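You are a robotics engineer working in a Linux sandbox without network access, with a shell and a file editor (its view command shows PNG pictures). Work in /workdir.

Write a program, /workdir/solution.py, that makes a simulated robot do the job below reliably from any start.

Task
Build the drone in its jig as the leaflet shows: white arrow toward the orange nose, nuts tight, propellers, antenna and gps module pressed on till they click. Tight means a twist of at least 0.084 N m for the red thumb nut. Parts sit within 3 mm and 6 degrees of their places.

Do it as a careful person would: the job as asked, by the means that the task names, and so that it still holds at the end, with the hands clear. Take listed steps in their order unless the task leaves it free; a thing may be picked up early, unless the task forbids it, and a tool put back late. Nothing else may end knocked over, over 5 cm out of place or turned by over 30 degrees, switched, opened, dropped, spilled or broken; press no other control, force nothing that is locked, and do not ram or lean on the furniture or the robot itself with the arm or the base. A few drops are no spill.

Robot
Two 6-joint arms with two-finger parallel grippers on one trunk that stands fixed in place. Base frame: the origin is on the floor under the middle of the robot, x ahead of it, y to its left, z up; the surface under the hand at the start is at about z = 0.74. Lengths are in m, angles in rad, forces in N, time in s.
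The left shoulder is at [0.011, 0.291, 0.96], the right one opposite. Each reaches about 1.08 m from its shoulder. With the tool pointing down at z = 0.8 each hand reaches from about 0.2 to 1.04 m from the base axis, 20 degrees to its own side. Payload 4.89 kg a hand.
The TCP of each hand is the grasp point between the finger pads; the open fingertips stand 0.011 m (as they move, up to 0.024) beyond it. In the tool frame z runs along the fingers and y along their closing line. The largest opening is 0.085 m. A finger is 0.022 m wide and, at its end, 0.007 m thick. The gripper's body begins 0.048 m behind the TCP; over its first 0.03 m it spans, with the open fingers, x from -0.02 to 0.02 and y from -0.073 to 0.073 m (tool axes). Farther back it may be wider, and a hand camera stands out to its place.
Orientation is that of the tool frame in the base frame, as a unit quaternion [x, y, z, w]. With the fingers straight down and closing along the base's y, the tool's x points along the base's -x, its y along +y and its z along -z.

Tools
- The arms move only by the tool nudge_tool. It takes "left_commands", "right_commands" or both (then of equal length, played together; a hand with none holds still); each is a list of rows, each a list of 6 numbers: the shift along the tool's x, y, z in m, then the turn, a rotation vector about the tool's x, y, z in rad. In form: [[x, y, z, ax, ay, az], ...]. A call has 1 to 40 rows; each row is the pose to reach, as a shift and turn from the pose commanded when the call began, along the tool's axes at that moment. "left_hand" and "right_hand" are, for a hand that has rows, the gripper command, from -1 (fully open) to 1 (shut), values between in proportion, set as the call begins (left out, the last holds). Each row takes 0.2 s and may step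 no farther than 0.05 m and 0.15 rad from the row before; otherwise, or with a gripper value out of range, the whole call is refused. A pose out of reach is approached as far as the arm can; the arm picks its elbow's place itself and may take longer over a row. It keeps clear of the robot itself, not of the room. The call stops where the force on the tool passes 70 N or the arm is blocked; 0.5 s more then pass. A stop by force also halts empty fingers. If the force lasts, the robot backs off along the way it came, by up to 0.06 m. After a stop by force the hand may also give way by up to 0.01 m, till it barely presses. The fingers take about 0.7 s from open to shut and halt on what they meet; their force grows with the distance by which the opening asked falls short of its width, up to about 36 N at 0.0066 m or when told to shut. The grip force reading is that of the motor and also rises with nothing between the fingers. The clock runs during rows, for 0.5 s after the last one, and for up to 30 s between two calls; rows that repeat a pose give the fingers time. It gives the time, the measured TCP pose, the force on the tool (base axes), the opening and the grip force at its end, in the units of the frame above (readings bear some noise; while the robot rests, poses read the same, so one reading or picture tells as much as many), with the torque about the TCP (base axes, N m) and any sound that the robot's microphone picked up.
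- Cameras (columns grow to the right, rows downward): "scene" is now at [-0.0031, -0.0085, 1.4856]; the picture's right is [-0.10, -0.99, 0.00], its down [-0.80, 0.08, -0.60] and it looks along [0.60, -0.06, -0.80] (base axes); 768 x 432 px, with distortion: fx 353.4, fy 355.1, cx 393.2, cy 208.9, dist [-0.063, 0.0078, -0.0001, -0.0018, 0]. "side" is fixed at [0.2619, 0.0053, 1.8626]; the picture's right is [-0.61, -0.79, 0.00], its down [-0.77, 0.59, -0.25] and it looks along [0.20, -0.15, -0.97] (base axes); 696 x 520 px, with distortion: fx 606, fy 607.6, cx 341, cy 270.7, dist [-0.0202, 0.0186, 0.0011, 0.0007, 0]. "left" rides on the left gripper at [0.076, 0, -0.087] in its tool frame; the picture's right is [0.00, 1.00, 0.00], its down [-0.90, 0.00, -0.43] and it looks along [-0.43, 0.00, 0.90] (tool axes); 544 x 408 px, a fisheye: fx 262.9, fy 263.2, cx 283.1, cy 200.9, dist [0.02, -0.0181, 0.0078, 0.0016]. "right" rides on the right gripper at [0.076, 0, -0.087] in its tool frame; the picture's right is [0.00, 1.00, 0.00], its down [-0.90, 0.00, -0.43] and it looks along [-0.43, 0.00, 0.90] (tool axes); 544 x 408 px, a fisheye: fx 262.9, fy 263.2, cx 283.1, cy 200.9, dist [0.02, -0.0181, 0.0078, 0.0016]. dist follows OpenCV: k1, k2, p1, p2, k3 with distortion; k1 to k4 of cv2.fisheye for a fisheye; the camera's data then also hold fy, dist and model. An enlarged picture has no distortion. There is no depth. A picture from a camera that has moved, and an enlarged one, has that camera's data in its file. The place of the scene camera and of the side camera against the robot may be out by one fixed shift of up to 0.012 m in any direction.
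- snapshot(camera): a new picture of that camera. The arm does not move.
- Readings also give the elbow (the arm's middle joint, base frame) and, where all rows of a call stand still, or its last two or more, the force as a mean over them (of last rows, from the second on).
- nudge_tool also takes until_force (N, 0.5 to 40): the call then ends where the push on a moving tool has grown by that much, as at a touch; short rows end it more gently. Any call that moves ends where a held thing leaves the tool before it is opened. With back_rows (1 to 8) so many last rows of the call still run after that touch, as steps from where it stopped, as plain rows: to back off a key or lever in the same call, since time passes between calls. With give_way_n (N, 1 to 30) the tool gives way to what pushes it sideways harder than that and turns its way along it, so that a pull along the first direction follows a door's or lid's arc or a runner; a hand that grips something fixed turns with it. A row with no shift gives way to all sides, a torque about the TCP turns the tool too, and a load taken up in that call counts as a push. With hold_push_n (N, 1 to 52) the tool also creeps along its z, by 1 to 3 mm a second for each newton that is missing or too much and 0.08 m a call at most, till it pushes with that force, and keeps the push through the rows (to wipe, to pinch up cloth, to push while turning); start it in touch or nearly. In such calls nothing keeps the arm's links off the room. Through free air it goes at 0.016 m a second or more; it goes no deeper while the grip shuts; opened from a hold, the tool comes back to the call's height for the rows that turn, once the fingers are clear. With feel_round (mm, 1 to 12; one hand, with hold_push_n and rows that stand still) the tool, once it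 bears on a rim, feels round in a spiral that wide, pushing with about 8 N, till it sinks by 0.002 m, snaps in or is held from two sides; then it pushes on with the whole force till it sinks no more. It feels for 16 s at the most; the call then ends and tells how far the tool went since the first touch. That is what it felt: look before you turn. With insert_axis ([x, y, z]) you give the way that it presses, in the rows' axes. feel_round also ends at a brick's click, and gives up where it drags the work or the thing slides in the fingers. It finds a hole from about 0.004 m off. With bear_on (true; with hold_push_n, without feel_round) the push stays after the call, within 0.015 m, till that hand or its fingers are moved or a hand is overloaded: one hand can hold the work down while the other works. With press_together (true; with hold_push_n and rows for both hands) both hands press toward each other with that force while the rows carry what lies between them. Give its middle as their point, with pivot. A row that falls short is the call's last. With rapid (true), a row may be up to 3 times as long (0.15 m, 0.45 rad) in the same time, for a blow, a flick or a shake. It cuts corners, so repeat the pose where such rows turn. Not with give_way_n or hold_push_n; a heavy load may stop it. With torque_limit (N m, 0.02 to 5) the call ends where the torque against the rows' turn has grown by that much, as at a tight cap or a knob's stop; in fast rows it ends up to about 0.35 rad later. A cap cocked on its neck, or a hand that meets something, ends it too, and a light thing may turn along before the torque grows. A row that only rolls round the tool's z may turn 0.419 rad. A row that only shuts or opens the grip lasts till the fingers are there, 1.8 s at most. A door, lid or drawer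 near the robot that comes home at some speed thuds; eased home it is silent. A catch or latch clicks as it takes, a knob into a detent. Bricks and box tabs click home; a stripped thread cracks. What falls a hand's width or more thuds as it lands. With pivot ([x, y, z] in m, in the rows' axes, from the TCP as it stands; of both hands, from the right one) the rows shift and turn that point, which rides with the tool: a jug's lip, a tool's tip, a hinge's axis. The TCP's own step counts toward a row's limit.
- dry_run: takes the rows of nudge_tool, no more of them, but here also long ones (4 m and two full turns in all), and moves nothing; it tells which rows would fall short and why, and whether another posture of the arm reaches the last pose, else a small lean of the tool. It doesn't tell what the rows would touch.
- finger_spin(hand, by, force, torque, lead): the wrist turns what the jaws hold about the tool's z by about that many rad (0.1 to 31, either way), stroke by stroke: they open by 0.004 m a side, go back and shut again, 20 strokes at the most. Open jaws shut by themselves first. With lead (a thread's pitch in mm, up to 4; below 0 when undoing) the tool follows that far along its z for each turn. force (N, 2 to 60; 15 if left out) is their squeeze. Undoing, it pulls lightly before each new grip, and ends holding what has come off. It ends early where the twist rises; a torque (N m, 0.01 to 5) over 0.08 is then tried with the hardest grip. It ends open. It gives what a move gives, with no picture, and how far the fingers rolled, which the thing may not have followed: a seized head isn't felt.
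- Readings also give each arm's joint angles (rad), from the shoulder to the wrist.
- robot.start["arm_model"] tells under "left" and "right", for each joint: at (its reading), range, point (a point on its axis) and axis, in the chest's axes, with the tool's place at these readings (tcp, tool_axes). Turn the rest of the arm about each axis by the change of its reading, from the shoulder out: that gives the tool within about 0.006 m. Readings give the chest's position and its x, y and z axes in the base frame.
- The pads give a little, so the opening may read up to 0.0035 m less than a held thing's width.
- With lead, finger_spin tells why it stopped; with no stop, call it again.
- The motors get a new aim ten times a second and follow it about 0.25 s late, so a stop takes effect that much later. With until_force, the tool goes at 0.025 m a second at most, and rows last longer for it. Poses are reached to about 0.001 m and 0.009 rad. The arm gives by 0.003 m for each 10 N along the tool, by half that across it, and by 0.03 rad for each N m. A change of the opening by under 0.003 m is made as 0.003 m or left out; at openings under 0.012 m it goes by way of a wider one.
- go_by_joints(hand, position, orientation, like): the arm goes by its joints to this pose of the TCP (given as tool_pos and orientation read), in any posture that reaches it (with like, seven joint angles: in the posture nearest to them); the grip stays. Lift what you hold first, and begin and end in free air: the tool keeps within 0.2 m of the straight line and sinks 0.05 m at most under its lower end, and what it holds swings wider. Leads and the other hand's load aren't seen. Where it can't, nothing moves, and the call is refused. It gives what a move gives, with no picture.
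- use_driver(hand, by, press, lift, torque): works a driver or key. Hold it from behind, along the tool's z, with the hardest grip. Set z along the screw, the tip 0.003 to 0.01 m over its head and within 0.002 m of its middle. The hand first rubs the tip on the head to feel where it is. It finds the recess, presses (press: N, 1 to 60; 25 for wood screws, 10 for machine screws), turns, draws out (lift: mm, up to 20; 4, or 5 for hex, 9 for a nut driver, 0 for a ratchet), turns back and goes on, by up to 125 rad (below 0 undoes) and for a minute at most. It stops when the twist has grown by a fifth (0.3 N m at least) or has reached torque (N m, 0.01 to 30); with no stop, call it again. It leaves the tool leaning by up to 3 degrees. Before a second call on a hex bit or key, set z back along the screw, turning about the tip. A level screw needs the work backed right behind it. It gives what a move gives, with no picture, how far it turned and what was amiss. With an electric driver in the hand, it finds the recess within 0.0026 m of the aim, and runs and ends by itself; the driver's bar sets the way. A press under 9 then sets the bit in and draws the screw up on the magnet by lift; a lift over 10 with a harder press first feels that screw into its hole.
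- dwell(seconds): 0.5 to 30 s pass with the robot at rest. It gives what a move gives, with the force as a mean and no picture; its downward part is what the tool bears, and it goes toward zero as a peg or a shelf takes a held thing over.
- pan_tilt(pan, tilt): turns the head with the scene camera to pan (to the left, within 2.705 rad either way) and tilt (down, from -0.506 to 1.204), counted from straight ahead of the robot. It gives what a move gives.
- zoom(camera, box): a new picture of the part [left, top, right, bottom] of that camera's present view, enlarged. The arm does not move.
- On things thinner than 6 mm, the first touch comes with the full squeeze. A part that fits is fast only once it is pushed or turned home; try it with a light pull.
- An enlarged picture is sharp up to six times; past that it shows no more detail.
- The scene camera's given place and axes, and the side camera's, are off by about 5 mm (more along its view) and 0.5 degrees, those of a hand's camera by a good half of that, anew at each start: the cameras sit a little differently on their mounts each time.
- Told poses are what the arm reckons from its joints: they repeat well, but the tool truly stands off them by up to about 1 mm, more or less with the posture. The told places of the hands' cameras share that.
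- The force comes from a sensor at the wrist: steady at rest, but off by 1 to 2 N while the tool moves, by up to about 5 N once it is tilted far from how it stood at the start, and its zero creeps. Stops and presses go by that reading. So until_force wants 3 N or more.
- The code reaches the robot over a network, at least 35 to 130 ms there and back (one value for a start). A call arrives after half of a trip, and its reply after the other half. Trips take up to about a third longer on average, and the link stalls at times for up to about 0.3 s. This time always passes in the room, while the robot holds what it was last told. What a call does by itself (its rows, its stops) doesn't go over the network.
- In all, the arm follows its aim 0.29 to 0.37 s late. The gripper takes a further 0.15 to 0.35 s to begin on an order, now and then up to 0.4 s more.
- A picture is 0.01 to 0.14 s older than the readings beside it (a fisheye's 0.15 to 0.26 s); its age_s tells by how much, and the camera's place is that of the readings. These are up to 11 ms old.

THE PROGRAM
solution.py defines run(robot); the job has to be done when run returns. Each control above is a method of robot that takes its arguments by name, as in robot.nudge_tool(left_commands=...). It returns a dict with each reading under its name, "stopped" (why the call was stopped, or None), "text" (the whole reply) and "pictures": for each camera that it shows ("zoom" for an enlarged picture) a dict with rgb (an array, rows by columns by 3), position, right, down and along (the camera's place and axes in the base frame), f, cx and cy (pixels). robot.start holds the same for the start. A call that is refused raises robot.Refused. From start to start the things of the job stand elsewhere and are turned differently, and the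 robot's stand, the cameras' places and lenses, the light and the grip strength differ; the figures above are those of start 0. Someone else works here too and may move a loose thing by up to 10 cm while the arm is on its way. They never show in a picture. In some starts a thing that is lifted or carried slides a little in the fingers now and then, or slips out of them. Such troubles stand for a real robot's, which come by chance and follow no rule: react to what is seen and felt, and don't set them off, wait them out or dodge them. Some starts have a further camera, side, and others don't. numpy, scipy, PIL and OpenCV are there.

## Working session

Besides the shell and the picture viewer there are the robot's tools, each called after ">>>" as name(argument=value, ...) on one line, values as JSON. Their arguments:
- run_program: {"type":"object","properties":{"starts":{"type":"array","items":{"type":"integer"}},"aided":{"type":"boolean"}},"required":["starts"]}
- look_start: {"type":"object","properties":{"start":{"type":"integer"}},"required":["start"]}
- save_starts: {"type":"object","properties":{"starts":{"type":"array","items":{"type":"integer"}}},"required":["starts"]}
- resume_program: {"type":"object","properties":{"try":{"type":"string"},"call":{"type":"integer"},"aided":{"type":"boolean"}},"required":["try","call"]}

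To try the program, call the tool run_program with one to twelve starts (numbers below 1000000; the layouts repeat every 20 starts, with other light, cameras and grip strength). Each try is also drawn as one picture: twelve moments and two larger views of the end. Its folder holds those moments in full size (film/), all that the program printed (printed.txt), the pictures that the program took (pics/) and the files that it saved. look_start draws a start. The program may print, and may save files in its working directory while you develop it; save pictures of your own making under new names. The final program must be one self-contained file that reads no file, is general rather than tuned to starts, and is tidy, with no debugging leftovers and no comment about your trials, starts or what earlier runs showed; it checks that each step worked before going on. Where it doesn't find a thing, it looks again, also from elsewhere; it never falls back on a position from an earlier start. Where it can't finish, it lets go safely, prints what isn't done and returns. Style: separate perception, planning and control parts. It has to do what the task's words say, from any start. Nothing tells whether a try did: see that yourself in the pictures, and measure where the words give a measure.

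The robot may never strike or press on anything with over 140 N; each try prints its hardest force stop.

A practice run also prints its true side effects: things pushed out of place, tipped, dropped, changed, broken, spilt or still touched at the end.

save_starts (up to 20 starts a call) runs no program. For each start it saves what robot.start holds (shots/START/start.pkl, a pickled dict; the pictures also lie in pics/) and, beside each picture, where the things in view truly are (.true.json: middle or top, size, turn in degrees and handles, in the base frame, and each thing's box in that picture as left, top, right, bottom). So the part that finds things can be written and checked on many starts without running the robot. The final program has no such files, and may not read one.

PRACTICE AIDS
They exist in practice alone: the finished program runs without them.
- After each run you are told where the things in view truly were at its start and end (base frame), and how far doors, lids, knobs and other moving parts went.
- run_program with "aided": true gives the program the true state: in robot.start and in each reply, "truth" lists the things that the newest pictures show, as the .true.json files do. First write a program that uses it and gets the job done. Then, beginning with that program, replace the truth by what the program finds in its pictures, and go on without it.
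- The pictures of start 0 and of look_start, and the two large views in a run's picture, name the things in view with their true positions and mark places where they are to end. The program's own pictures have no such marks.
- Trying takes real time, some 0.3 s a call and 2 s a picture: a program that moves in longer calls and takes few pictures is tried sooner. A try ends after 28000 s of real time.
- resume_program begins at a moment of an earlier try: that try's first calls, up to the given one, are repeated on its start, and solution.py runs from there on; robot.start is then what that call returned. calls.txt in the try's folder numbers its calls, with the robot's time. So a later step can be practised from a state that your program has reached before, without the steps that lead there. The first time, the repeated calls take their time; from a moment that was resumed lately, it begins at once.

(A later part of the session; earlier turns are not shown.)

```bash
cd /workdir; sed -n '706,816p' runs/021_start46/log.txt | grep -v "best_fit<locate " | cut -c1-230 | head -90
```

```text
[765]    plan right mount at [0.0, 0.0, 2.5] side 0 lean 0 lift 0.0 cost 0.8 item (582.9,-239.5,750.6 y180.0 l0.2)
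[766] t1170 r follow<travel r16  -> (731.1,-51.7,838.1 y-151.8 l0.1) F[-1.1, -1.2, 4.2] w12.2 
[768]    fit locate_held<line_up thumb nut v[768] (730.8,-52.5,811.4 y-151.8 l0.1) s0.87 d(-0.11 0.64 -0.06 | -0.0 -0.0 -0.0)
[768]    fit locate_carrier<see_seat base plate v[767] (698.5,-18.3,750.7 y177.4 l0.2) s0.24 d(0.59 -0.99 0.72 | -0.0 -0.2 -0.6)
[768]    fit locate_carrier<see_seat base plate v[767] (699.3,-12.0,749.9 y-179.7 l0.0) s0.37 d(-0.02 -7.29 -0.13 | -0.0 -0.0 2.3)
[769] t1172 r follow<line_up r3  -> (731.6,-44.2,834.0 y-150.1 l0.2) F[0.4, -2.9, 1.3] w12.2 
[771]    fit locate_held<line_up thumb nut v[771] (731.6,-45.2,807.3 y-150.1 l0.2) s0.83 d(-0.12 0.19 -0.06 | -0.0 -0.0 -0.0)
[771]    fit locate_carrier<see_seat base plate v[770] (698.8,-12.0,749.9 y-179.2 l0.2) s0.32 d(0.48 -0.04 -0.11 | -0.1 0.2 0.5)
[771]    fit locate_carrier<see_seat base plate v[770] (698.7,-9.6,749.6 y-178.0 l0.0) s0.39 d(0.63 -2.43 -0.36 | -0.0 -0.0 1.7)
[772] t1173 r follow<line_up r3  -> (730.4,-42.1,836.3 y-149.5 l0.2) F[-0.6, -0.1, -0.1] w12.2 
[774]    fit locate_held<line_up thumb nut v[774] (730.3,-42.7,809.5 y-149.5 l0.3) s0.78 d(-0.07 -0.25 -0.09 | -0.0 0.0 -0.0)
[774]    fit locate_carrier<see_seat base plate v[773] (698.2,-11.7,750.4 y-179.8 l0.0) s0.26 d(1.12 -0.33 0.42 | -0.0 0.0 -0.1)
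[774]    fit locate_carrier<see_seat base plate v[773] (697.4,-7.4,749.1 y-177.0 l0.2) s0.37 d(1.93 -4.66 -0.87 | 0.0 0.2 2.7)
[775] t1175 r follow<line_up r3  -> (730.6,-36.4,834.9 y-146.9 l0.6) F[0.0, -1.6, 0.1] w12.2 
[777]    fit locate_held<line_up thumb nut v[777] (730.8,-37.8,808.0 y-146.9 l0.5) s0.80 d(0.36 0.52 -0.10 | -0.0 0.0 -0.0)
[777]    fit locate_carrier<see_seat base plate v[776] (696.8,-7.3,749.9 y-175.9 l0.4) s0.31 d(0.51 -0.10 -0.06 | -0.1 0.4 1.0)
[777]    fit locate_carrier<see_seat base plate v[776] (696.2,-4.9,749.0 y-175.1 l0.2) s0.34 d(1.04 -2.48 -1.00 | 0.1 0.2 1.9)
[778] t1176 r follow<line_up r3  -> (730.9,-36.7,836.4 y-146.9 l0.2) F[-0.7, -0.2, -0.1] w12.2 
[779] t1179 r advance<lower r8 {'until_force': 4} -> (730.6,-36.5,832.7 y-146.9 l0.3) F[-0.6, 0.1, 1.0] w12.2 STOP row 8 (right hand): touch
[779]    lower thumb nut False gap 8.8
[780] t1181 r pull<bring r7 {'until_force': 6} -> (730.7,-36.5,837.1 y-146.9 l0.2) F[-0.8, 0.0, 0.5] w12.2 
[781] t1183 r follow<travel r7  -> (730.7,-35.5,836.2 y-147.4 l0.3) F[-0.5, -0.1, 0.2] w12.2 
[783]    fit locate_held<line_up thumb nut v[783] (730.8,-36.4,809.2 y-147.4 l0.3) s0.83 d(-0.41 -0.44 -0.03 | -0.0 0.0 0.0)
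[783]    fit locate_carrier<see_seat base plate v[782] (697.8,-6.7,750.6 y-176.8 l0.3) s0.28 d(-0.48 -0.66 0.59 | -0.3 -0.1 0.2)
[783]    fit locate_carrier<see_seat base plate v[782] (700.7,-6.3,750.5 y-175.1 l0.3) s0.37 d(-3.40 -0.89 0.53 | -0.3 -0.2 1.8)
[784] t1184 r follow<line_up r3  -> (735.5,-35.7,836.5 y-145.1 l0.3) F[-0.6, 0.0, 0.2] w12.2 
[786]    fit locate_held<line_up thumb nut v[786] (735.4,-36.3,809.5 y-145.1 l0.4) s0.78 d(0.03 -0.12 -0.06 | -0.0 -0.0 -0.0)
[786]    fit locate_carrier<see_seat base plate v[785] (700.0,-6.3,751.1 y-175.0 l0.6) s0.37 d(0.74 -0.10 1.09 | -0.3 -0.5 0.1)
[786]    fit locate_carrier<see_seat base plate v[785] (699.9,-6.3,751.1 y-175.0 l0.6) s0.37 d(0.75 -0.10 1.10 | -0.3 -0.5 0.1)
[787] t1186 r follow<line_up r3  -> (735.5,-34.8,837.5 y-145.1 l0.3) F[-0.7, -0.3, 0.0] w12.2 
[788] t1188 r advance<lower r8 {'until_force': 4} -> (735.6,-34.3,832.7 y-145.1 l0.3) F[-0.7, -0.2, 1.0] w12.2 STOP row 8 (right hand): touch
[789] t1206 r feel_round<lower r2 {'hold_push_n': 8, 'feel_round': 2.5, 'insert_axis': [0.0013235116466048572, 0.003912614836094389, 0.9999914698446457]} -> (735.0,-34.4,832.2 y-146.3 l0.6) F[-0.8, 1.1, 7.4] w12.2 
[789]    TEXT the right tool went since the first touch: [-0.0006, 0.0001, -0.0001]
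[790] t1207 r advance<lower r2 {'until_force': 8} -> (735.1,-34.7,832.0 y-145.3 l0.8) F[-1.4, 0.6, 14.4] w12.2 
[791] t1208 r advance<lower r1  -> (735.0,-34.9,832.2 y-145.3 l0.8) F[-0.8, 1.3, 7.9] w12.2 
[792] t1209 r advance<lower r9 {'until_force': 4} -> (735.1,-34.7,832.5 y-145.3 l0.8) F[-0.9, -0.3, 1.6] w12.2 STOP row 4 (right hand): touch
[793] t1227 r feel_round<lower r2 {'hold_push_n': 8, 'feel_round': 2.5, 'insert_axis': [0.008149512414565244, -0.00445704513696131, 0.9999568591674549]} -> (732.4,-28.2,828.2 y-145.6 l0.3) F[-1.3, 0.9, 7.4] w12.2 
[793]    TEXT the right tool went since the first touch: [-0.0024, 0.0068, -0.0042]
[793]    lower thumb nut True gap 3.5
[794] t1230 r set_fingers<let_go r1 {'right_hand': 0.525} -> (732.5,-28.3,829.0 y-145.6 l0.4) F[-0.9, 0.1, 0.0] w20.4 
[795] t1231 r follow<let_go r3  -> (732.3,-28.5,848.4 y-145.6 l0.4) F[-0.8, -0.1, -0.5] w20.4 
[796]    fit locate_seated<mount thumb nut v[796] (734.0,-35.3,795.9 y-145.0 l0.4) s0.31 d(0.52 -0.54 -1.73 | 0.4 0.6 0.0)
[796] MISHAP the thumb nut doesn't sit in its place
[796] PRINT Trying again: the thumb nut doesn't sit in its place.
[797] t1232 r set_fingers<let_go r1 {'right_hand': 0.332} -> (732.3,-28.5,848.4 y-146.1 l0.4) F[-1.0, -0.1, -0.6] w28.6 
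[798] t1233 r follow<let_go r3  -> (732.7,-29.1,883.0 y-146.1 l0.4) F[-0.7, -0.1, -0.1] w28.6 
[799] t1235 r follow<hover r6 {'right_hand': -1.0} -> (731.9,-6.3,932.2 y-179.9 l0.3) F[-0.8, -0.2, -0.2] w84.7 
[800]    fit locate_carrier<find_drone base plate v[800] (701.8,-9.4,749.7 y-173.1 l0.6) s0.45 d(0.90 0.51 -0.32 | 0.2 -0.6 0.6)
[800]    fit locate_carrier<find_drone base plate v[800] (701.8,-9.5,749.7 y-173.1 l0.6) s0.44 d(0.94 0.55 -0.35 | 0.2 -0.6 0.6)
[801] t1237 r follow<hover r3 {'right_hand': -1.0} -> (770.1,-36.2,904.4 y-179.9 l0.4) F[-1.0, 0.1, 0.2] w84.7 
[803] t1239 r follow<hover r3 {'right_hand': -1.0} -> (724.8,-75.0,897.4 y-179.9 l0.4) F[-0.3, 0.1, 0.1] w84.7 
[805] t1242 r follow<hover r8 {'right_hand': -1.0} -> (754.7,-272.2,1090.3 y-180.0 l6.5) F[-1.4, 0.0, 0.1] w84.7 
[808] t1244 r follow<hover r5  -> (613.3,-400.6,1049.4 y180.0 l6.9) F[-1.4, 0.1, 0.0] w84.7 
[809] t1246 l follow<hover r7 {'left_hand': -1.0} -> (754.1,227.5,1089.9 y179.9 l7.0) F[1.3, -0.7, -1.0] w85.3 
[811] === thumb nut left at (732.5,-29.1,801.2 y-145.0 l0.8) cost 2.2 cpu 55 real 2073
[812] t1251 l follow<hover r7  -> (764.7,-44.0,926.9 y155.0 l0.2) F[1.2, 0.7, -0.5] w85.3 
[814] t1253 l follow<hover r3  -> (751.7,12.2,919.3 y155.2 l0.1) F[1.6, -0.9, 0.3] w85.3 
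[816] t1256 l follow<travel r6 {'left_hand': 0.548} -> (733.1,-27.1,852.0 y139.8 l0.8) F[0.9, -1.0, -0.3] w18.7 
[818] t1257 l follow<take r3  -> (733.3,-26.8,840.3 y139.9 l1.5) F[1.8, -0.2, -0.4] w18.7 
[819] t1259 l advance<take r3 {'until_force': 6} -> (733.3,-27.9,828.4 y139.8 l1.5) F[1.5, 0.1, -0.2] w18.7 
[820] t1260 l set_fingers<take r1 {'left_hand': 1.0} -> (733.3,-27.9,828.2 y139.8 l1.5) F[1.5, 0.0, -0.3] w13.3 
[821] t1262 l pull<lift r5 {'until_force': 12} -> (733.3,-27.9,852.0 y139.8 l1.5) F[1.4, 0.5, -1.1] w13.3 
[821]    plan left mount at [0.0, 0.0, 2.5] side -75 lean 0 lift 0.0 cost 1.5 item (732.2,-27.7,801.1 y-145.1 l1.5)
[822] t1264 l follow<travel r5  -> (737.5,-37.6,836.7 y142.2 l0.2) F[1.4, -0.3, 0.3] w13.3 
[824]    fit locate_held<line_up thumb nut v[824] (737.2,-37.1,809.4 y-142.8 l0.2) s0.87 d(-0.24 0.21 -0.18 | -0.0 -0.0 0.0)
[824]    fit locate_carrier<see_seat base plate v[823] (702.6,-9.4,750.4 y-173.2 l0.2) s0.37 d(-0.79 0.05 0.44 | 0.1 -0.2 -0.0)
[824]    fit locate_carrier<see_seat base plate v[823] (702.6,-9.4,750.4 y-173.2 l0.2) s0.37 d(-0.81 0.05 0.44 | 0.1 -0.2 -0.0)
[825] t1265 l follow<line_up r3  -> (738.5,-37.2,836.7 y141.7 l0.2) F[1.0, -0.5, -0.3] w13.3 
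[826] t1268 l advance<lower r8 {'until_force': 4} -> (739.3,-37.4,830.1 y141.6 l0.3) F[1.0, 0.1, 3.0] w13.3 
[827] t1268 l advance<lower r1  -> (739.3,-37.4,830.1 y141.6 l0.3) F[1.1, -0.2, 0.0] w13.3 
[828] t1269 l advance<lower r1 {'until_force': 8} -> (739.3,-37.4,830.1 y141.6 l0.3) F[0.0, 0.3, 3.4] w13.3 
[829] t1270 l advance<lower r1  -> (739.3,-37.4,830.1 y141.6 l0.3) F[0.6, -0.1, -0.3] w13.3 
[830] t1272 l advance<lower r7 {'until_force': 4} -> (739.4,-37.4,830.1 y141.6 l0.3) F[0.9, -0.2, -0.1] w13.3 STOP row 4 (left hand): touch
[830]    lower thumb nut True gap 5.4
[831] t1273 l set_fingers<let_go r1 {'left_hand': 0.499} -> (739.3,-37.4,830.1 y141.6 l0.3) F[1.0, -0.1, -0.7] w22.1 
[832] t1274 l follow<let_go r3  -> (739.2,-37.4,853.3 y141.6 l0.3) F[1.0, -0.6, -0.2] w22.1 
[833]    fit locate_seated<mount thumb nut v[833] (738.9,-37.7,801.1 y-143.2 l1.9) s0.90 d(-0.27 0.92 3.68 | -1.1 -1.4 -0.0)
```

```bash
cd /workdir; sed -n '842,1000p' runs/021_start46/log.txt | grep -v "best_fit<locate " | cut -c1-230 | head -110
```

```text
[843]    plan left mount at [0.0, 0.0, 2.5] side 180 lean 0 lift 0.0 cost 0.7 item (595.0,216.6,750.2 y0.0 l0.3)
[844] t1291 l follow<travel r15  -> (665.8,18.1,838.6 y156.8 l0.6) F[1.5, 0.8, 1.9] w12.2 
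[846]    fit locate_held<line_up thumb nut v[846] (667.0,16.9,811.3 y-23.2 l0.7) s0.89 d(1.17 -0.49 0.13 | -0.0 -0.0 0.0)
[846]    fit locate_carrier<see_seat base plate v[845] (703.0,-10.6,750.6 y-173.6 l0.1) s0.25 d(-1.05 1.30 0.63 | -0.1 0.1 -0.4)
[846]    fit locate_carrier<see_seat base plate v[845] (706.6,-10.6,750.0 y-173.0 l0.0) s0.29 d(-4.63 1.75 0.00 | -0.0 0.0 0.2)
[847] t1293 l follow<line_up r3  -> (665.3,18.6,838.5 y156.8 l0.1) F[1.2, -1.0, 4.2] w12.2 
[849]    fit locate_held<line_up thumb nut v[849] (666.4,17.7,811.2 y-23.2 l0.1) s0.90 d(-0.02 0.15 0.03 | 0.0 -0.0 0.0)
[849]    fit locate_carrier<see_seat base plate v[848] (703.1,-10.3,750.4 y-173.4 l0.1) s0.30 d(-1.19 1.02 0.42 | -0.1 0.1 -0.2)
[849]    fit locate_carrier<see_seat base plate v[848] (705.9,-10.1,750.2 y-173.6 l0.0) s0.25 d(-3.97 1.21 0.20 | -0.0 0.0 -0.5)
[850] t1294 l follow<line_up r3  -> (665.9,19.1,838.2 y156.8 l0.4) F[1.4, -0.5, 8.0] w12.2 
[852]    fit locate_held<line_up thumb nut v[852] (667.1,18.4,811.0 y-23.2 l0.4) s0.89 d(0.04 -0.00 0.06 | 0.0 -0.0 0.0)
[852]    fit locate_carrier<see_seat base plate v[851] (703.0,-10.0,750.5 y-173.3 l0.1) s0.28 d(-1.12 0.75 0.52 | -0.0 0.1 -0.1)
[852]    fit locate_carrier<see_seat base plate v[851] (705.9,-9.9,750.0 y-172.4 l0.1) s0.27 d(-4.01 0.97 0.04 | -0.1 -0.1 0.8)
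[853] t1296 l follow<line_up r3  -> (665.7,19.5,838.1 y156.8 l0.3) F[1.5, -0.7, 9.8] w12.2 
[855]    fit locate_held<line_up thumb nut v[855] (666.6,18.4,810.9 y-23.2 l0.2) s0.91 d(-0.09 -0.41 0.03 | 0.0 -0.0 0.0)
[855]    fit locate_carrier<see_seat base plate v[854] (702.7,-10.3,750.5 y-173.2 l0.1) s0.30 d(-0.78 0.94 0.50 | -0.0 0.1 -0.1)
[855]    fit locate_carrier<see_seat base plate v[854] (705.0,-10.2,750.0 y-172.1 l0.1) s0.32 d(-3.03 1.11 0.01 | -0.1 -0.0 1.0)
[856] t1298 l follow<line_up r3  -> (665.9,20.0,837.6 y156.8 l0.4) F[1.2, -0.7, 13.6] w12.2 
[857] t1299 l advance<lower r8 {'until_force': 4} -> (665.8,20.1,835.7 y156.8 l0.4) F[1.0, -0.2, -3.5] w12.2 STOP row 4 (left hand): touch
[857]    lower thumb nut False gap 11.5
[858] t1301 l pull<bring r7 {'until_force': 6} -> (664.9,20.2,839.6 y156.8 l0.7) F[1.2, 0.1, -0.9] w12.2 
[859] t1303 l follow<travel r5  -> (665.6,20.0,836.6 y156.8 l0.3) F[1.7, -0.3, 1.2] w12.2 
[861]    fit locate_held<line_up thumb nut v[861] (667.2,18.8,809.5 y-23.2 l0.3) s0.87 d(0.80 0.17 0.17 | 0.0 0.1 -0.0)
[861]    fit locate_carrier<see_seat base plate v[860] (701.7,-9.5,750.0 y-173.3 l0.1) s0.26 d(0.12 0.04 0.05 | -0.1 -0.0 -0.2)
[861]    fit locate_carrier<see_seat base plate v[860] (702.9,-9.5,750.2 y-171.1 l0.0) s0.34 d(-1.06 0.22 0.19 | 0.0 -0.0 2.0)
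[862] t1304 l follow<line_up r3  -> (664.5,19.3,836.8 y156.8 l0.4) F[1.7, 1.1, 0.9] w12.2 
[863] t1306 l advance<lower r8 {'until_force': 4} -> (664.9,19.7,834.7 y156.8 l0.2) F[1.4, 0.2, -0.8] w12.2 STOP row 4 (left hand): touch
[864] t1324 l feel_round<lower r2 {'hold_push_n': 8, 'feel_round': 2.5, 'insert_axis': [0.003916846938214656, -0.0008033533005930059, 0.9999920064347991]} -> (663.8,18.5,832.6 y155.9 l0.4) F[1.6, 5.1, 6.2] w12.2 
[864]    TEXT the left tool went since the first touch: [-0.0013, -0.0012, 0.0]
[865] t1325 l advance<lower r2 {'until_force': 8} -> (663.0,17.9,832.3 y156.9 l0.3) F[1.6, 1.4, 0.7] w12.2 STOP row 2 (left hand): touch
[866] t1326 l advance<lower r9 {'until_force': 4} -> (662.8,17.4,832.3 y156.8 l0.3) F[1.0, 0.3, 0.6] w12.2 STOP row 3 (left hand): touch
[867] t1343 l feel_round<lower r2 {'hold_push_n': 8, 'feel_round': 2.5, 'insert_axis': [0.0035151667755788096, -0.002761774010147763, 0.9999900080534879]} -> (664.1,17.3,831.8 y157.2 l0.6) F[-5.0, -4.2, 8.2] w12.2 
[867]    TEXT the left tool went since the first touch: [0.001, -0.0001, -0.0004]
[867]    lower thumb nut False gap 7.8
[868] t1346 l pull<bring r7 {'until_force': 6} -> (665.0,18.9,833.0 y157.2 l0.3) F[0.5, -1.0, -1.1] w12.2 
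[869] t1348 l follow<travel r7  -> (665.0,20.0,837.0 y156.7 l0.2) F[0.2, -0.2, -0.3] w12.2 
[871]    fit locate_held<line_up thumb nut v[871] (667.1,18.4,810.1 y-23.3 l0.2) s0.86 d(0.35 -0.06 0.12 | -0.0 0.1 -0.0)
[871]    fit locate_carrier<see_seat base plate v[870] (701.5,-10.8,750.5 y-172.3 l0.1) s0.37 d(0.47 1.35 0.46 | 0.1 0.0 0.8)
[871]    fit locate_carrier<see_seat base plate v[870] (704.3,-10.5,750.3 y-170.4 l0.1) s0.27 d(-2.37 1.41 0.27 | -0.0 -0.1 2.7)
[872] t1349 l follow<line_up r3  -> (664.3,18.1,837.0 y157.7 l0.4) F[1.6, -0.1, -0.8] w12.2 
[874]    fit locate_held<line_up thumb nut v[874] (665.9,16.5,810.2 y-22.3 l0.5) s0.85 d(-0.21 -0.06 0.09 | -0.0 0.1 -0.0)
[874]    fit locate_carrier<see_seat base plate v[873] (701.7,-10.5,750.5 y-172.3 l0.1) s0.32 d(-0.20 -0.25 0.49 | 0.0 0.1 0.0)
[874]    fit locate_carrier<see_seat base plate v[873] (704.9,-13.3,750.3 y-172.5 l0.0) s0.31 d(-3.04 2.90 0.28 | 0.0 -0.0 -0.2)
[875] t1351 l advance<lower r8 {'until_force': 4} -> (664.0,18.1,836.8 y157.7 l0.4) F[2.0, -1.0, 0.3] w12.2 STOP row 4 (left hand): touch
[876] t1369 l feel_round<lower r2 {'hold_push_n': 8, 'feel_round': 2.5, 'insert_axis': [-0.0055020907945016765, 0.003121186050699132, 0.9999799923970683]} -> (662.6,17.1,829.9 y156.6 l0.3) F[1.3, 3.0, 6.4] w12.2 
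[876]    TEXT the left tool went since the first touch: [-0.0014, -0.0013, -0.0022]
[877] t1370 l advance<lower r2 {'until_force': 8} -> (662.3,16.9,829.8 y157.6 l0.3) F[0.9, 4.2, 12.2] w12.2 
[878] t1371 l advance<lower r1  -> (662.1,16.8,829.8 y157.6 l0.3) F[2.6, 2.8, 6.7] w12.2 
[879] t1372 l advance<lower r8 {'until_force': 4} -> (662.1,16.6,829.8 y157.6 l0.3) F[2.1, -0.2, 0.9] w12.2 STOP row 4 (left hand): touch
[879]    lower thumb nut True gap 6.0
[880] t1374 l set_fingers<let_go r1 {'left_hand': 0.525} -> (661.1,15.3,829.9 y157.6 l0.2) F[1.5, -0.1, -0.2] w20.4 
[881] t1375 l follow<let_go r3  -> (661.0,15.5,852.8 y157.6 l0.2) F[1.2, -0.6, -1.1] w20.4 
[882]    fit locate_seated<mount thumb nut v[882] (665.0,16.0,796.1 y-22.3 l1.7) s0.39 d(-0.51 -0.68 -0.89 | 1.7 -0.4 0.0)
[882] MISHAP the thumb nut doesn't sit in its place
[882] PRINT Trying again: the thumb nut doesn't sit in its place.
[883] t1376 l set_fingers<let_go r1 {'left_hand': 0.332} -> (660.9,15.5,852.8 y157.6 l0.2) F[1.1, -0.5, -0.9] w28.6 
[884] t1378 l follow<let_go r3  -> (661.2,15.5,887.8 y157.6 l0.2) F[0.3, -0.3, -0.8] w28.6 
[885] t1380 l follow<hover r10  -> (613.9,358.6,1045.9 y-179.8 l6.9) F[0.7, -0.7, -0.8] w28.6 
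[886] t1383 r follow<hover r9 {'right_hand': -1.0} -> (733.0,-10.7,936.5 y179.7 l0.2) F[-0.7, -0.2, 0.1] w84.7 
[887]    fit locate_carrier<find_drone base plate v[887] (699.7,-10.1,749.6 y-169.0 l0.7) s0.46 d(0.52 0.29 -0.37 | 0.4 -0.6 0.4)
[887]    fit locate_carrier<find_drone base plate v[887] (699.8,-10.2,749.8 y-169.0 l0.8) s0.44 d(0.53 0.34 -0.20 | 0.4 -0.7 0.4)
[888] t1387 r follow<hover r11  -> (616.2,-402.7,1047.8 y-179.6 l6.9) F[-1.3, 0.2, 0.4] w84.7 
[889] t1389 l follow<hover r8 {'left_hand': -1.0} -> (699.8,15.7,901.8 y180.0 l0.3) F[0.9, -0.5, -0.7] w85.3 
[891] t1390 l follow<hover r3 {'left_hand': -1.0} -> (655.5,57.2,896.7 y179.9 l0.1) F[1.4, -1.1, -0.5] w85.3 
[893] t1394 l follow<hover r8 {'left_hand': -1.0} -> (694.6,227.7,1090.6 y179.8 l6.7) F[0.5, -0.4, -1.4] w85.3 
[896] t1396 l follow<hover r5  -> (613.6,357.4,1050.7 y-179.8 l7.1) F[1.1, -0.8, -0.6] w85.3 
[897] t1398 r follow<hover r7 {'right_hand': -1.0} -> (694.4,-271.7,1090.1 y-179.8 l6.7) F[-1.8, -0.4, 0.0] w84.7 
[899] === thumb nut right at (662.9,15.7,808.6 y-0.0 l1.4) cost 1.9 cpu 62 real 2580
[900] t1402 r follow<hover r7  -> (698.0,24.0,931.8 y-165.6 l0.3) F[-0.8, -0.7, -0.2] w84.7 
[902] t1403 r follow<hover r3  -> (675.1,-27.5,926.4 y-164.7 l0.3) F[-0.9, 0.0, -0.2] w84.7 
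[904] t1406 r follow<travel r5 {'right_hand': 0.548} -> (664.9,14.6,859.8 y-164.8 l4.4) F[-0.6, 0.1, 0.1] w19.0 
[906] t1408 r follow<take r3  -> (664.1,15.8,849.3 y-164.8 l4.3) F[-0.9, -0.3, 0.0] w19.0 
[907] t1409 r advance<take r3 {'until_force': 6} -> (664.6,15.6,835.4 y-164.8 l4.3) F[-0.8, -0.4, 0.0] w19.0 
[908] t1411 r set_fingers<take r1 {'right_hand': 1.0} -> (664.6,15.7,835.4 y-165.3 l4.3) F[-0.6, 0.6, -0.1] w12.9 
[909] t1412 r pull<lift r5 {'until_force': 12} -> (664.3,15.6,859.2 y-165.3 l4.4) F[-0.4, 0.1, -3.2] w12.2 
[909]    plan right mount at [0.0, 0.0, 2.5] side -165 lean 0 lift 0.0 cost 1.0 item (662.3,14.9,809.0 y-0.0 l4.5)
[910] t1414 r follow<travel r6  -> (662.6,15.4,837.7 y-153.8 l0.2) F[-2.9, 0.4, 1.2] w12.2 
[912]    fit locate_held<line_up thumb nut v[912] (662.2,14.1,811.1 y11.2 l0.2) s0.62 d(-0.18 -1.03 -0.10 | -0.0 0.0 0.0)
[912]    fit best_fit<locate_held thumb nut v[912] (662.5,14.5,809.9 y11.2 l1.7) s0.65 d(0.19 -0.71 -1.23 | -0.3 1.6 0.0)
[912]    fit best_fit<locate_held thumb nut v[912] (662.8,14.7,808.4 y11.1 l7.2) s0.79 d(1.27 -0.34 1.32 | 0.1 1.4 -0.0)
[912]    fit best_fit<locate_held thumb nut v[912] (663.9,14.9,808.9 y11.2 l5.2) s0.55 d(0.75 -0.78 -0.27 | -0.3 0.4 0.0)
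[912]    fit best_fit<locate_held thumb nut v[912] (663.7,15.0,808.1 y11.2 l1.7) s0.70 d(1.45 -0.44 0.97 | -0.5 1.5 0.0)
[912]    fit best_fit<locate_held thumb nut v[912] (664.4,15.2,808.1 y11.2 l5.0) s0.55 d(1.43 -0.59 0.77 | -0.3 0.6 0.0)
[912]    fit best_fit<locate_held thumb nut v[912] (662.1,14.5,808.9 y11.0 l9.9) s0.80 d(1.16 -0.32 1.76 | 1.1 -1.5 0.0)
[912]    fit best_fit<locate_held thumb nut v[912] (662.5,14.5,809.9 y11.2 l1.7) s0.65 d(0.19 -0.71 -1.23 | -0.3 1.6 0.0)
[912]    fit best_fit<locate_held thumb nut v[912] (661.5,14.1,809.9 y11.0 l10.3) s0.74 d(0.64 -0.44 0.60 | 1.1 -1.1 0.0)
[912]    fit best_fit<locate_held thumb nut v[912] (664.3,15.1,809.2 y11.0 l11.1) s0.48 d(0.38 -0.91 -0.03 | -0.2 0.2 0.0)
[912]    fit best_fit<locate_held thumb nut v[912] (662.4,14.5,809.2 y11.1 l7.3) s0.82 d(0.87 -0.45 0.02 | 0.0 1.5 -0.0)
[912]    fit best_fit<locate_held thumb nut v[912] (663.1,14.3,810.6 y11.2 l5.1) s0.55 d(-0.11 -1.25 -0.55 | -0.2 0.4 0.0)
[912]    fit locate_carrier<see_seat base plate v[911] (699.2,-9.1,750.1 y-169.2 l0.0) s0.20 d(0.32 -1.07 0.11 | -0.0 -0.0 -0.2)
[912]    fit locate_carrier<see_seat base plate v[911] (703.4,-5.5,750.0 y-164.0 l0.1) s0.25 d(-4.48 -3.81 -0.01 | 0.0 -0.1 5.0)
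[913] t1416 r follow<line_up r3  -> (659.6,14.4,836.6 y-153.9 l7.1) F[-1.1, -0.3, -2.7] w12.2 
[915]    fit locate_held<line_up thumb nut v[915] (662.7,15.0,808.1 y11.1 l0.2) s0.78 d(0.01 -0.05 -0.11 | -0.0 0.0 -0.0)
[915]    fit locate_carrier<see_seat base plate v[914] (699.9,-10.1,750.1 y-168.6 l0.1) s0.23 d(-0.18 0.06 0.07 | 0.1 0.0 0.4)
[915]    fit locate_carrier<see_seat base plate v[914] (702.9,-6.5,750.2 y-169.0 l0.2) s0.26 d(-3.79 -2.93 0.20 | -0.0 -0.2 0.0)
[916] t1418 r follow<line_up r3  -> (659.8,14.2,837.4 y-153.9 l7.1) F[-1.2, -0.4, -2.7] w12.2 
[917] t1420 r advance<lower r8 {'until_force': 4} -> (659.8,14.5,835.2 y-153.9 l7.3) F[-0.8, 0.0, -1.5] w12.2 STOP row 6 (right hand): touch
[917]    lower thumb nut False gap 9.7
[918] t1422 r pull<bring r7 {'until_force': 6} -> (659.7,14.5,838.9 y-153.9 l7.1) F[-1.3, -0.5, -2.7] w12.2 
[919] t1424 r follow<travel r7  -> (659.6,14.0,837.6 y-154.2 l7.3) F[-1.3, -0.1, -2.0] w12.2 
[921]    fit locate_held<line_up thumb nut v[921] (663.2,14.6,809.2 y10.7 l0.3) s0.78 d(0.37 0.14 0.01 | -0.0 0.1 -0.0)
[921]    fit locate_carrier<see_seat base plate v[920] (699.9,-9.5,750.0 y-169.6 l0.1) s0.20 d(-0.26 -0.58 -0.04 | 0.0 -0.1 -0.6)
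[921]    fit locate_carrier<see_seat base plate v[920] (702.0,-7.9,750.1 y-170.4 l0.1) s0.23 d(-2.61 -1.76 0.09 | -0.1 -0.0 -1.4)
[921] MISHAP the base plate isn't seen in its place
[921] PRINT Trying again: the base plate isn't seen in its place.
[922] t1426 r pull<lift r5 {'until_force': 12} -> (659.2,14.2,862.0 y-154.2 l7.3) F[-1.2, -0.6, -2.8] w12.2 
[923] t1429 r follow<travel r13  -> (573.6,-147.4,821.7 y-164.2 l11.0) F[6.5, 21.7, 53.5] w12.9 
[923] MISHAP the right hand fell short
[923] PRINT Trying again: the right hand fell short.
[924] t1431 r pull<lift r5 {'until_force': 12} -> (570.2,-154.0,822.7 y-164.9 l7.9) F[3.2, 3.3, 7.8] w12.9 
```

```bash
cd /workdir; grep -n -E "locate_carrier<find_drone|follow<take|follow<travel|advance<take" runs/021_start46/log.txt | cut -c1-200 | head -48
```

```text
26:[478] t748 l follow<travel r6 {'left_hand': 0.548} -> (641.0,23.2,803.9 y17.2 l27.7) F[1.8, 0.1, 0.9] w18.7 
29:[480] t750 l follow<take r3  -> (640.4,21.6,796.7 y17.2 l28.9) F[-1.7, 0.9, 10.7] w18.7 
30:[481] t750 l advance<take r4 {'until_force': 6} -> (640.3,21.5,796.8 y17.2 l29.0) F[0.0, -0.2, 2.5] w18.7 STOP row 2 (left hand): touch
38:[487]    fit locate_carrier<find_drone base plate v[487] (696.2,-20.6,749.8 y179.8 l0.5) s0.68 d(-1.08 0.36 -0.24 | -0.4 -0.2 -0.0)
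89:[506] t786 l follow<travel r9 {'left_hand': 0.548} -> (647.5,24.1,835.9 y147.7 l45.6) F[1.9, -0.6, 0.9] w19.7 
90:[507] t788 l follow<travel r6 {'left_hand': 0.548} -> (644.5,37.1,797.7 y172.7 l56.1) F[2.5, -0.1, 1.3] w19.7 
93:[509] t790 l follow<take r3  -> (645.7,34.8,793.4 y173.0 l56.0) F[-3.0, 8.6, 17.5] w20.4 
94:[510] t791 l advance<take r4 {'until_force': 6} -> (645.7,34.2,792.8 y172.8 l56.0) F[1.4, 0.4, 3.8] w20.1 STOP row 2 (left hand): touch
101:[515]    fit locate_carrier<find_drone base plate v[515] (696.9,-19.8,750.0 y179.8 l0.7) s0.65 d(-1.72 -0.40 -0.05 | 0.0 0.7 -0.0)
152:[534] t824 l follow<travel r6 {'left_hand': 0.548} -> (633.8,21.6,802.2 y21.7 l17.0) F[1.3, -0.7, 0.0] w19.7 
155:[536] t826 l follow<take r3  -> (635.1,20.2,795.8 y21.8 l17.2) F[-0.3, 3.2, 4.5] w19.7 
156:[537] t827 l advance<take r4 {'until_force': 6} -> (635.3,20.0,795.9 y21.9 l17.1) F[1.3, 0.4, 0.3] w19.0 STOP row 3 (left hand): touch
164:[543]    fit locate_carrier<find_drone base plate v[543] (695.9,-21.0,749.8 y-179.9 l0.6) s0.66 d(0.94 1.18 -0.15 | -0.2 0.6 0.3)
217:[561] t863 l follow<travel r6 {'left_hand': 1.0} -> (634.1,11.6,802.7 y149.9 l0.3) F[0.5, 0.1, -0.3] w0.0 
227:[569]    fit locate_carrier<find_drone base plate v[569] (695.8,-20.3,750.0 y180.0 l0.6) s0.64 d(0.10 -0.74 -0.04 | 0.1 0.6 -0.2)
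283:[587] t905 l follow<travel r7 {'left_hand': 0.548} -> (637.6,31.2,804.6 y40.8 l38.9) F[0.0, 0.1, 4.3] w18.7 
286:[589] t906 l follow<take r3  -> (636.8,29.1,792.4 y39.7 l27.5) F[-2.5, 3.3, 0.1] w18.4 
287:[590] t907 l advance<take r3 {'until_force': 6} -> (636.6,29.0,789.7 y39.7 l27.4) F[0.8, 1.2, -0.2] w18.7 STOP row 3 (left hand): touch
294:[595]    fit locate_carrier<find_drone base plate v[595] (696.5,-20.3,750.1 y179.6 l0.3) s0.58 d(-0.56 -0.69 0.12 | 0.1 0.3 -0.5)
295:[595]    fit locate_carrier<find_drone base plate v[595] (696.4,-20.3,750.2 y179.6 l0.3) s0.58 d(-0.51 -0.71 0.23 | 0.1 0.2 -0.5)
346:[613] t941 l follow<travel r6 {'left_hand': 0.548} -> (632.0,29.4,803.3 y38.8 l25.3) F[1.9, -0.6, -0.2] w20.1 
349:[615] t942 l follow<take r3  -> (633.1,28.4,793.3 y38.5 l24.2) F[1.7, -0.5, 0.6] w20.1 
350:[616] t944 l advance<take r3 {'until_force': 6} -> (633.9,27.1,787.3 y38.3 l24.2) F[0.5, -0.5, -0.9] w19.7 STOP row 3 (left hand): touch
357:[621]    fit locate_carrier<find_drone base plate v[621] (695.1,-20.6,751.0 y-179.9 l0.3) s0.50 d(0.77 -0.39 1.04 | 0.0 0.3 -0.0)
358:[621]    fit locate_carrier<find_drone base plate v[621] (695.9,-19.5,750.4 y179.2 l0.5) s0.47 d(0.03 -1.46 0.36 | 0.3 0.4 -1.0)
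409:[639] t977 l follow<travel r7 {'left_hand': 0.548} -> (640.8,28.8,807.9 y41.3 l41.5) F[-3.0, -3.1, 13.1] w19.0 
412:[641] t979 l follow<take r3  -> (638.0,28.2,800.7 y41.2 l35.1) F[-19.4, -0.9, 30.9] w17.7 
419:[646]    fit locate_carrier<find_drone base plate v[646] (696.0,-20.5,750.7 y-179.6 l0.3) s0.50 d(-0.06 -0.55 0.65 | -0.3 -0.0 0.3)
420:[646]    fit locate_carrier<find_drone base plate v[646] (696.5,-19.1,750.7 y179.5 l0.5) s0.45 d(-0.59 -1.89 0.75 | 0.3 0.4 -0.6)
471:[664] t1016 l follow<travel r6 {'left_hand': 1.0} -> (629.7,19.2,804.1 y150.1 l0.3) F[1.1, 0.2, 0.2] w0.0 
481:[672]    fit locate_carrier<find_drone base plate v[672] (695.7,-20.7,750.6 y-179.6 l0.3) s0.50 d(0.23 -0.30 0.59 | -0.3 -0.0 0.3)
482:[672]    fit locate_carrier<find_drone base plate v[672] (696.2,-19.4,750.6 y179.6 l0.5) s0.47 d(-0.28 -1.62 0.65 | 0.3 0.4 -0.5)
538:[690] t1058 l follow<travel r9 {'left_hand': 0.548} -> (650.8,31.3,838.7 y-145.8 l48.8) F[2.1, -1.0, 1.7] w19.7 
539:[691] t1060 l follow<travel r7 {'left_hand': 0.548} -> (645.6,39.1,796.1 y-90.1 l64.9) F[3.5, -0.3, 1.3] w19.7 
542:[693] t1062 l follow<take r3  -> (643.1,39.4,789.5 y-89.3 l65.5) F[2.8, -2.8, 10.6] w19.7 
543:[694] t1063 l advance<take r4 {'until_force': 6} -> (643.0,39.4,789.4 y-89.0 l65.8) F[2.1, -1.1, 3.0] w19.7 STOP row 3 (left hand): touch
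550:[699]    fit locate_carrier<find_drone base plate v[699] (695.9,-21.0,750.6 y-179.1 l0.4) s0.50 d(0.01 0.03 0.63 | 0.1 0.4 0.7)
551:[699]    fit locate_carrier<find_drone base plate v[699] (696.0,-21.0,750.3 y-179.1 l0.4) s0.49 d(-0.11 -0.01 0.35 | 0.0 0.4 0.8)
601:[717] t1096 l follow<travel r9 {'left_hand': 0.548} -> (649.0,31.8,838.0 y-136.0 l42.1) F[2.1, -0.2, 0.4] w19.7 
602:[718] t1098 l follow<travel r6 {'left_hand': 0.548} -> (643.3,35.3,799.5 y-100.6 l52.6) F[-0.4, 2.2, 4.1] w18.7 
605:[720] t1100 l follow<take r3  -> (643.2,33.5,793.3 y-102.9 l50.8) F[2.7, -2.0, 11.8] w19.7 
606:[721] t1101 l advance<take r4 {'until_force': 6} -> (641.8,32.5,791.0 y-102.9 l50.7) F[1.4, -0.1, 2.8] w19.7 STOP row 3 (left hand): touch
613:[726]    fit locate_carrier<find_drone base plate v[726] (699.8,-19.6,749.9 y178.5 l0.3) s0.46 d(-0.79 0.24 -0.15 | -0.1 0.3 0.5)
614:[726]    fit locate_carrier<find_drone base plate v[726] (699.8,-19.6,749.9 y178.5 l0.3) s0.46 d(-0.81 0.25 -0.15 | -0.1 0.3 0.5)
666:[744] t1133 l follow<travel r6 {'left_hand': 0.548} -> (619.0,35.8,804.5 y58.2 l24.3) F[1.7, -0.4, -0.5] w19.0 
669:[746] t1134 l follow<take r3  -> (619.8,35.1,793.1 y58.1 l24.8) F[1.0, -0.3, -1.1] w19.0 
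670:[747] t1136 l advance<take r3 {'until_force': 6} -> (623.9,33.5,780.5 y58.0 l24.8) F[0.5, -1.6, 0.5] w19.0 
674:[750] t1143 l follow<travel r16  -> (612.0,197.4,788.1 y-162.8 l37.0) F[1.8, -1.2, 0.9] w12.2 
```

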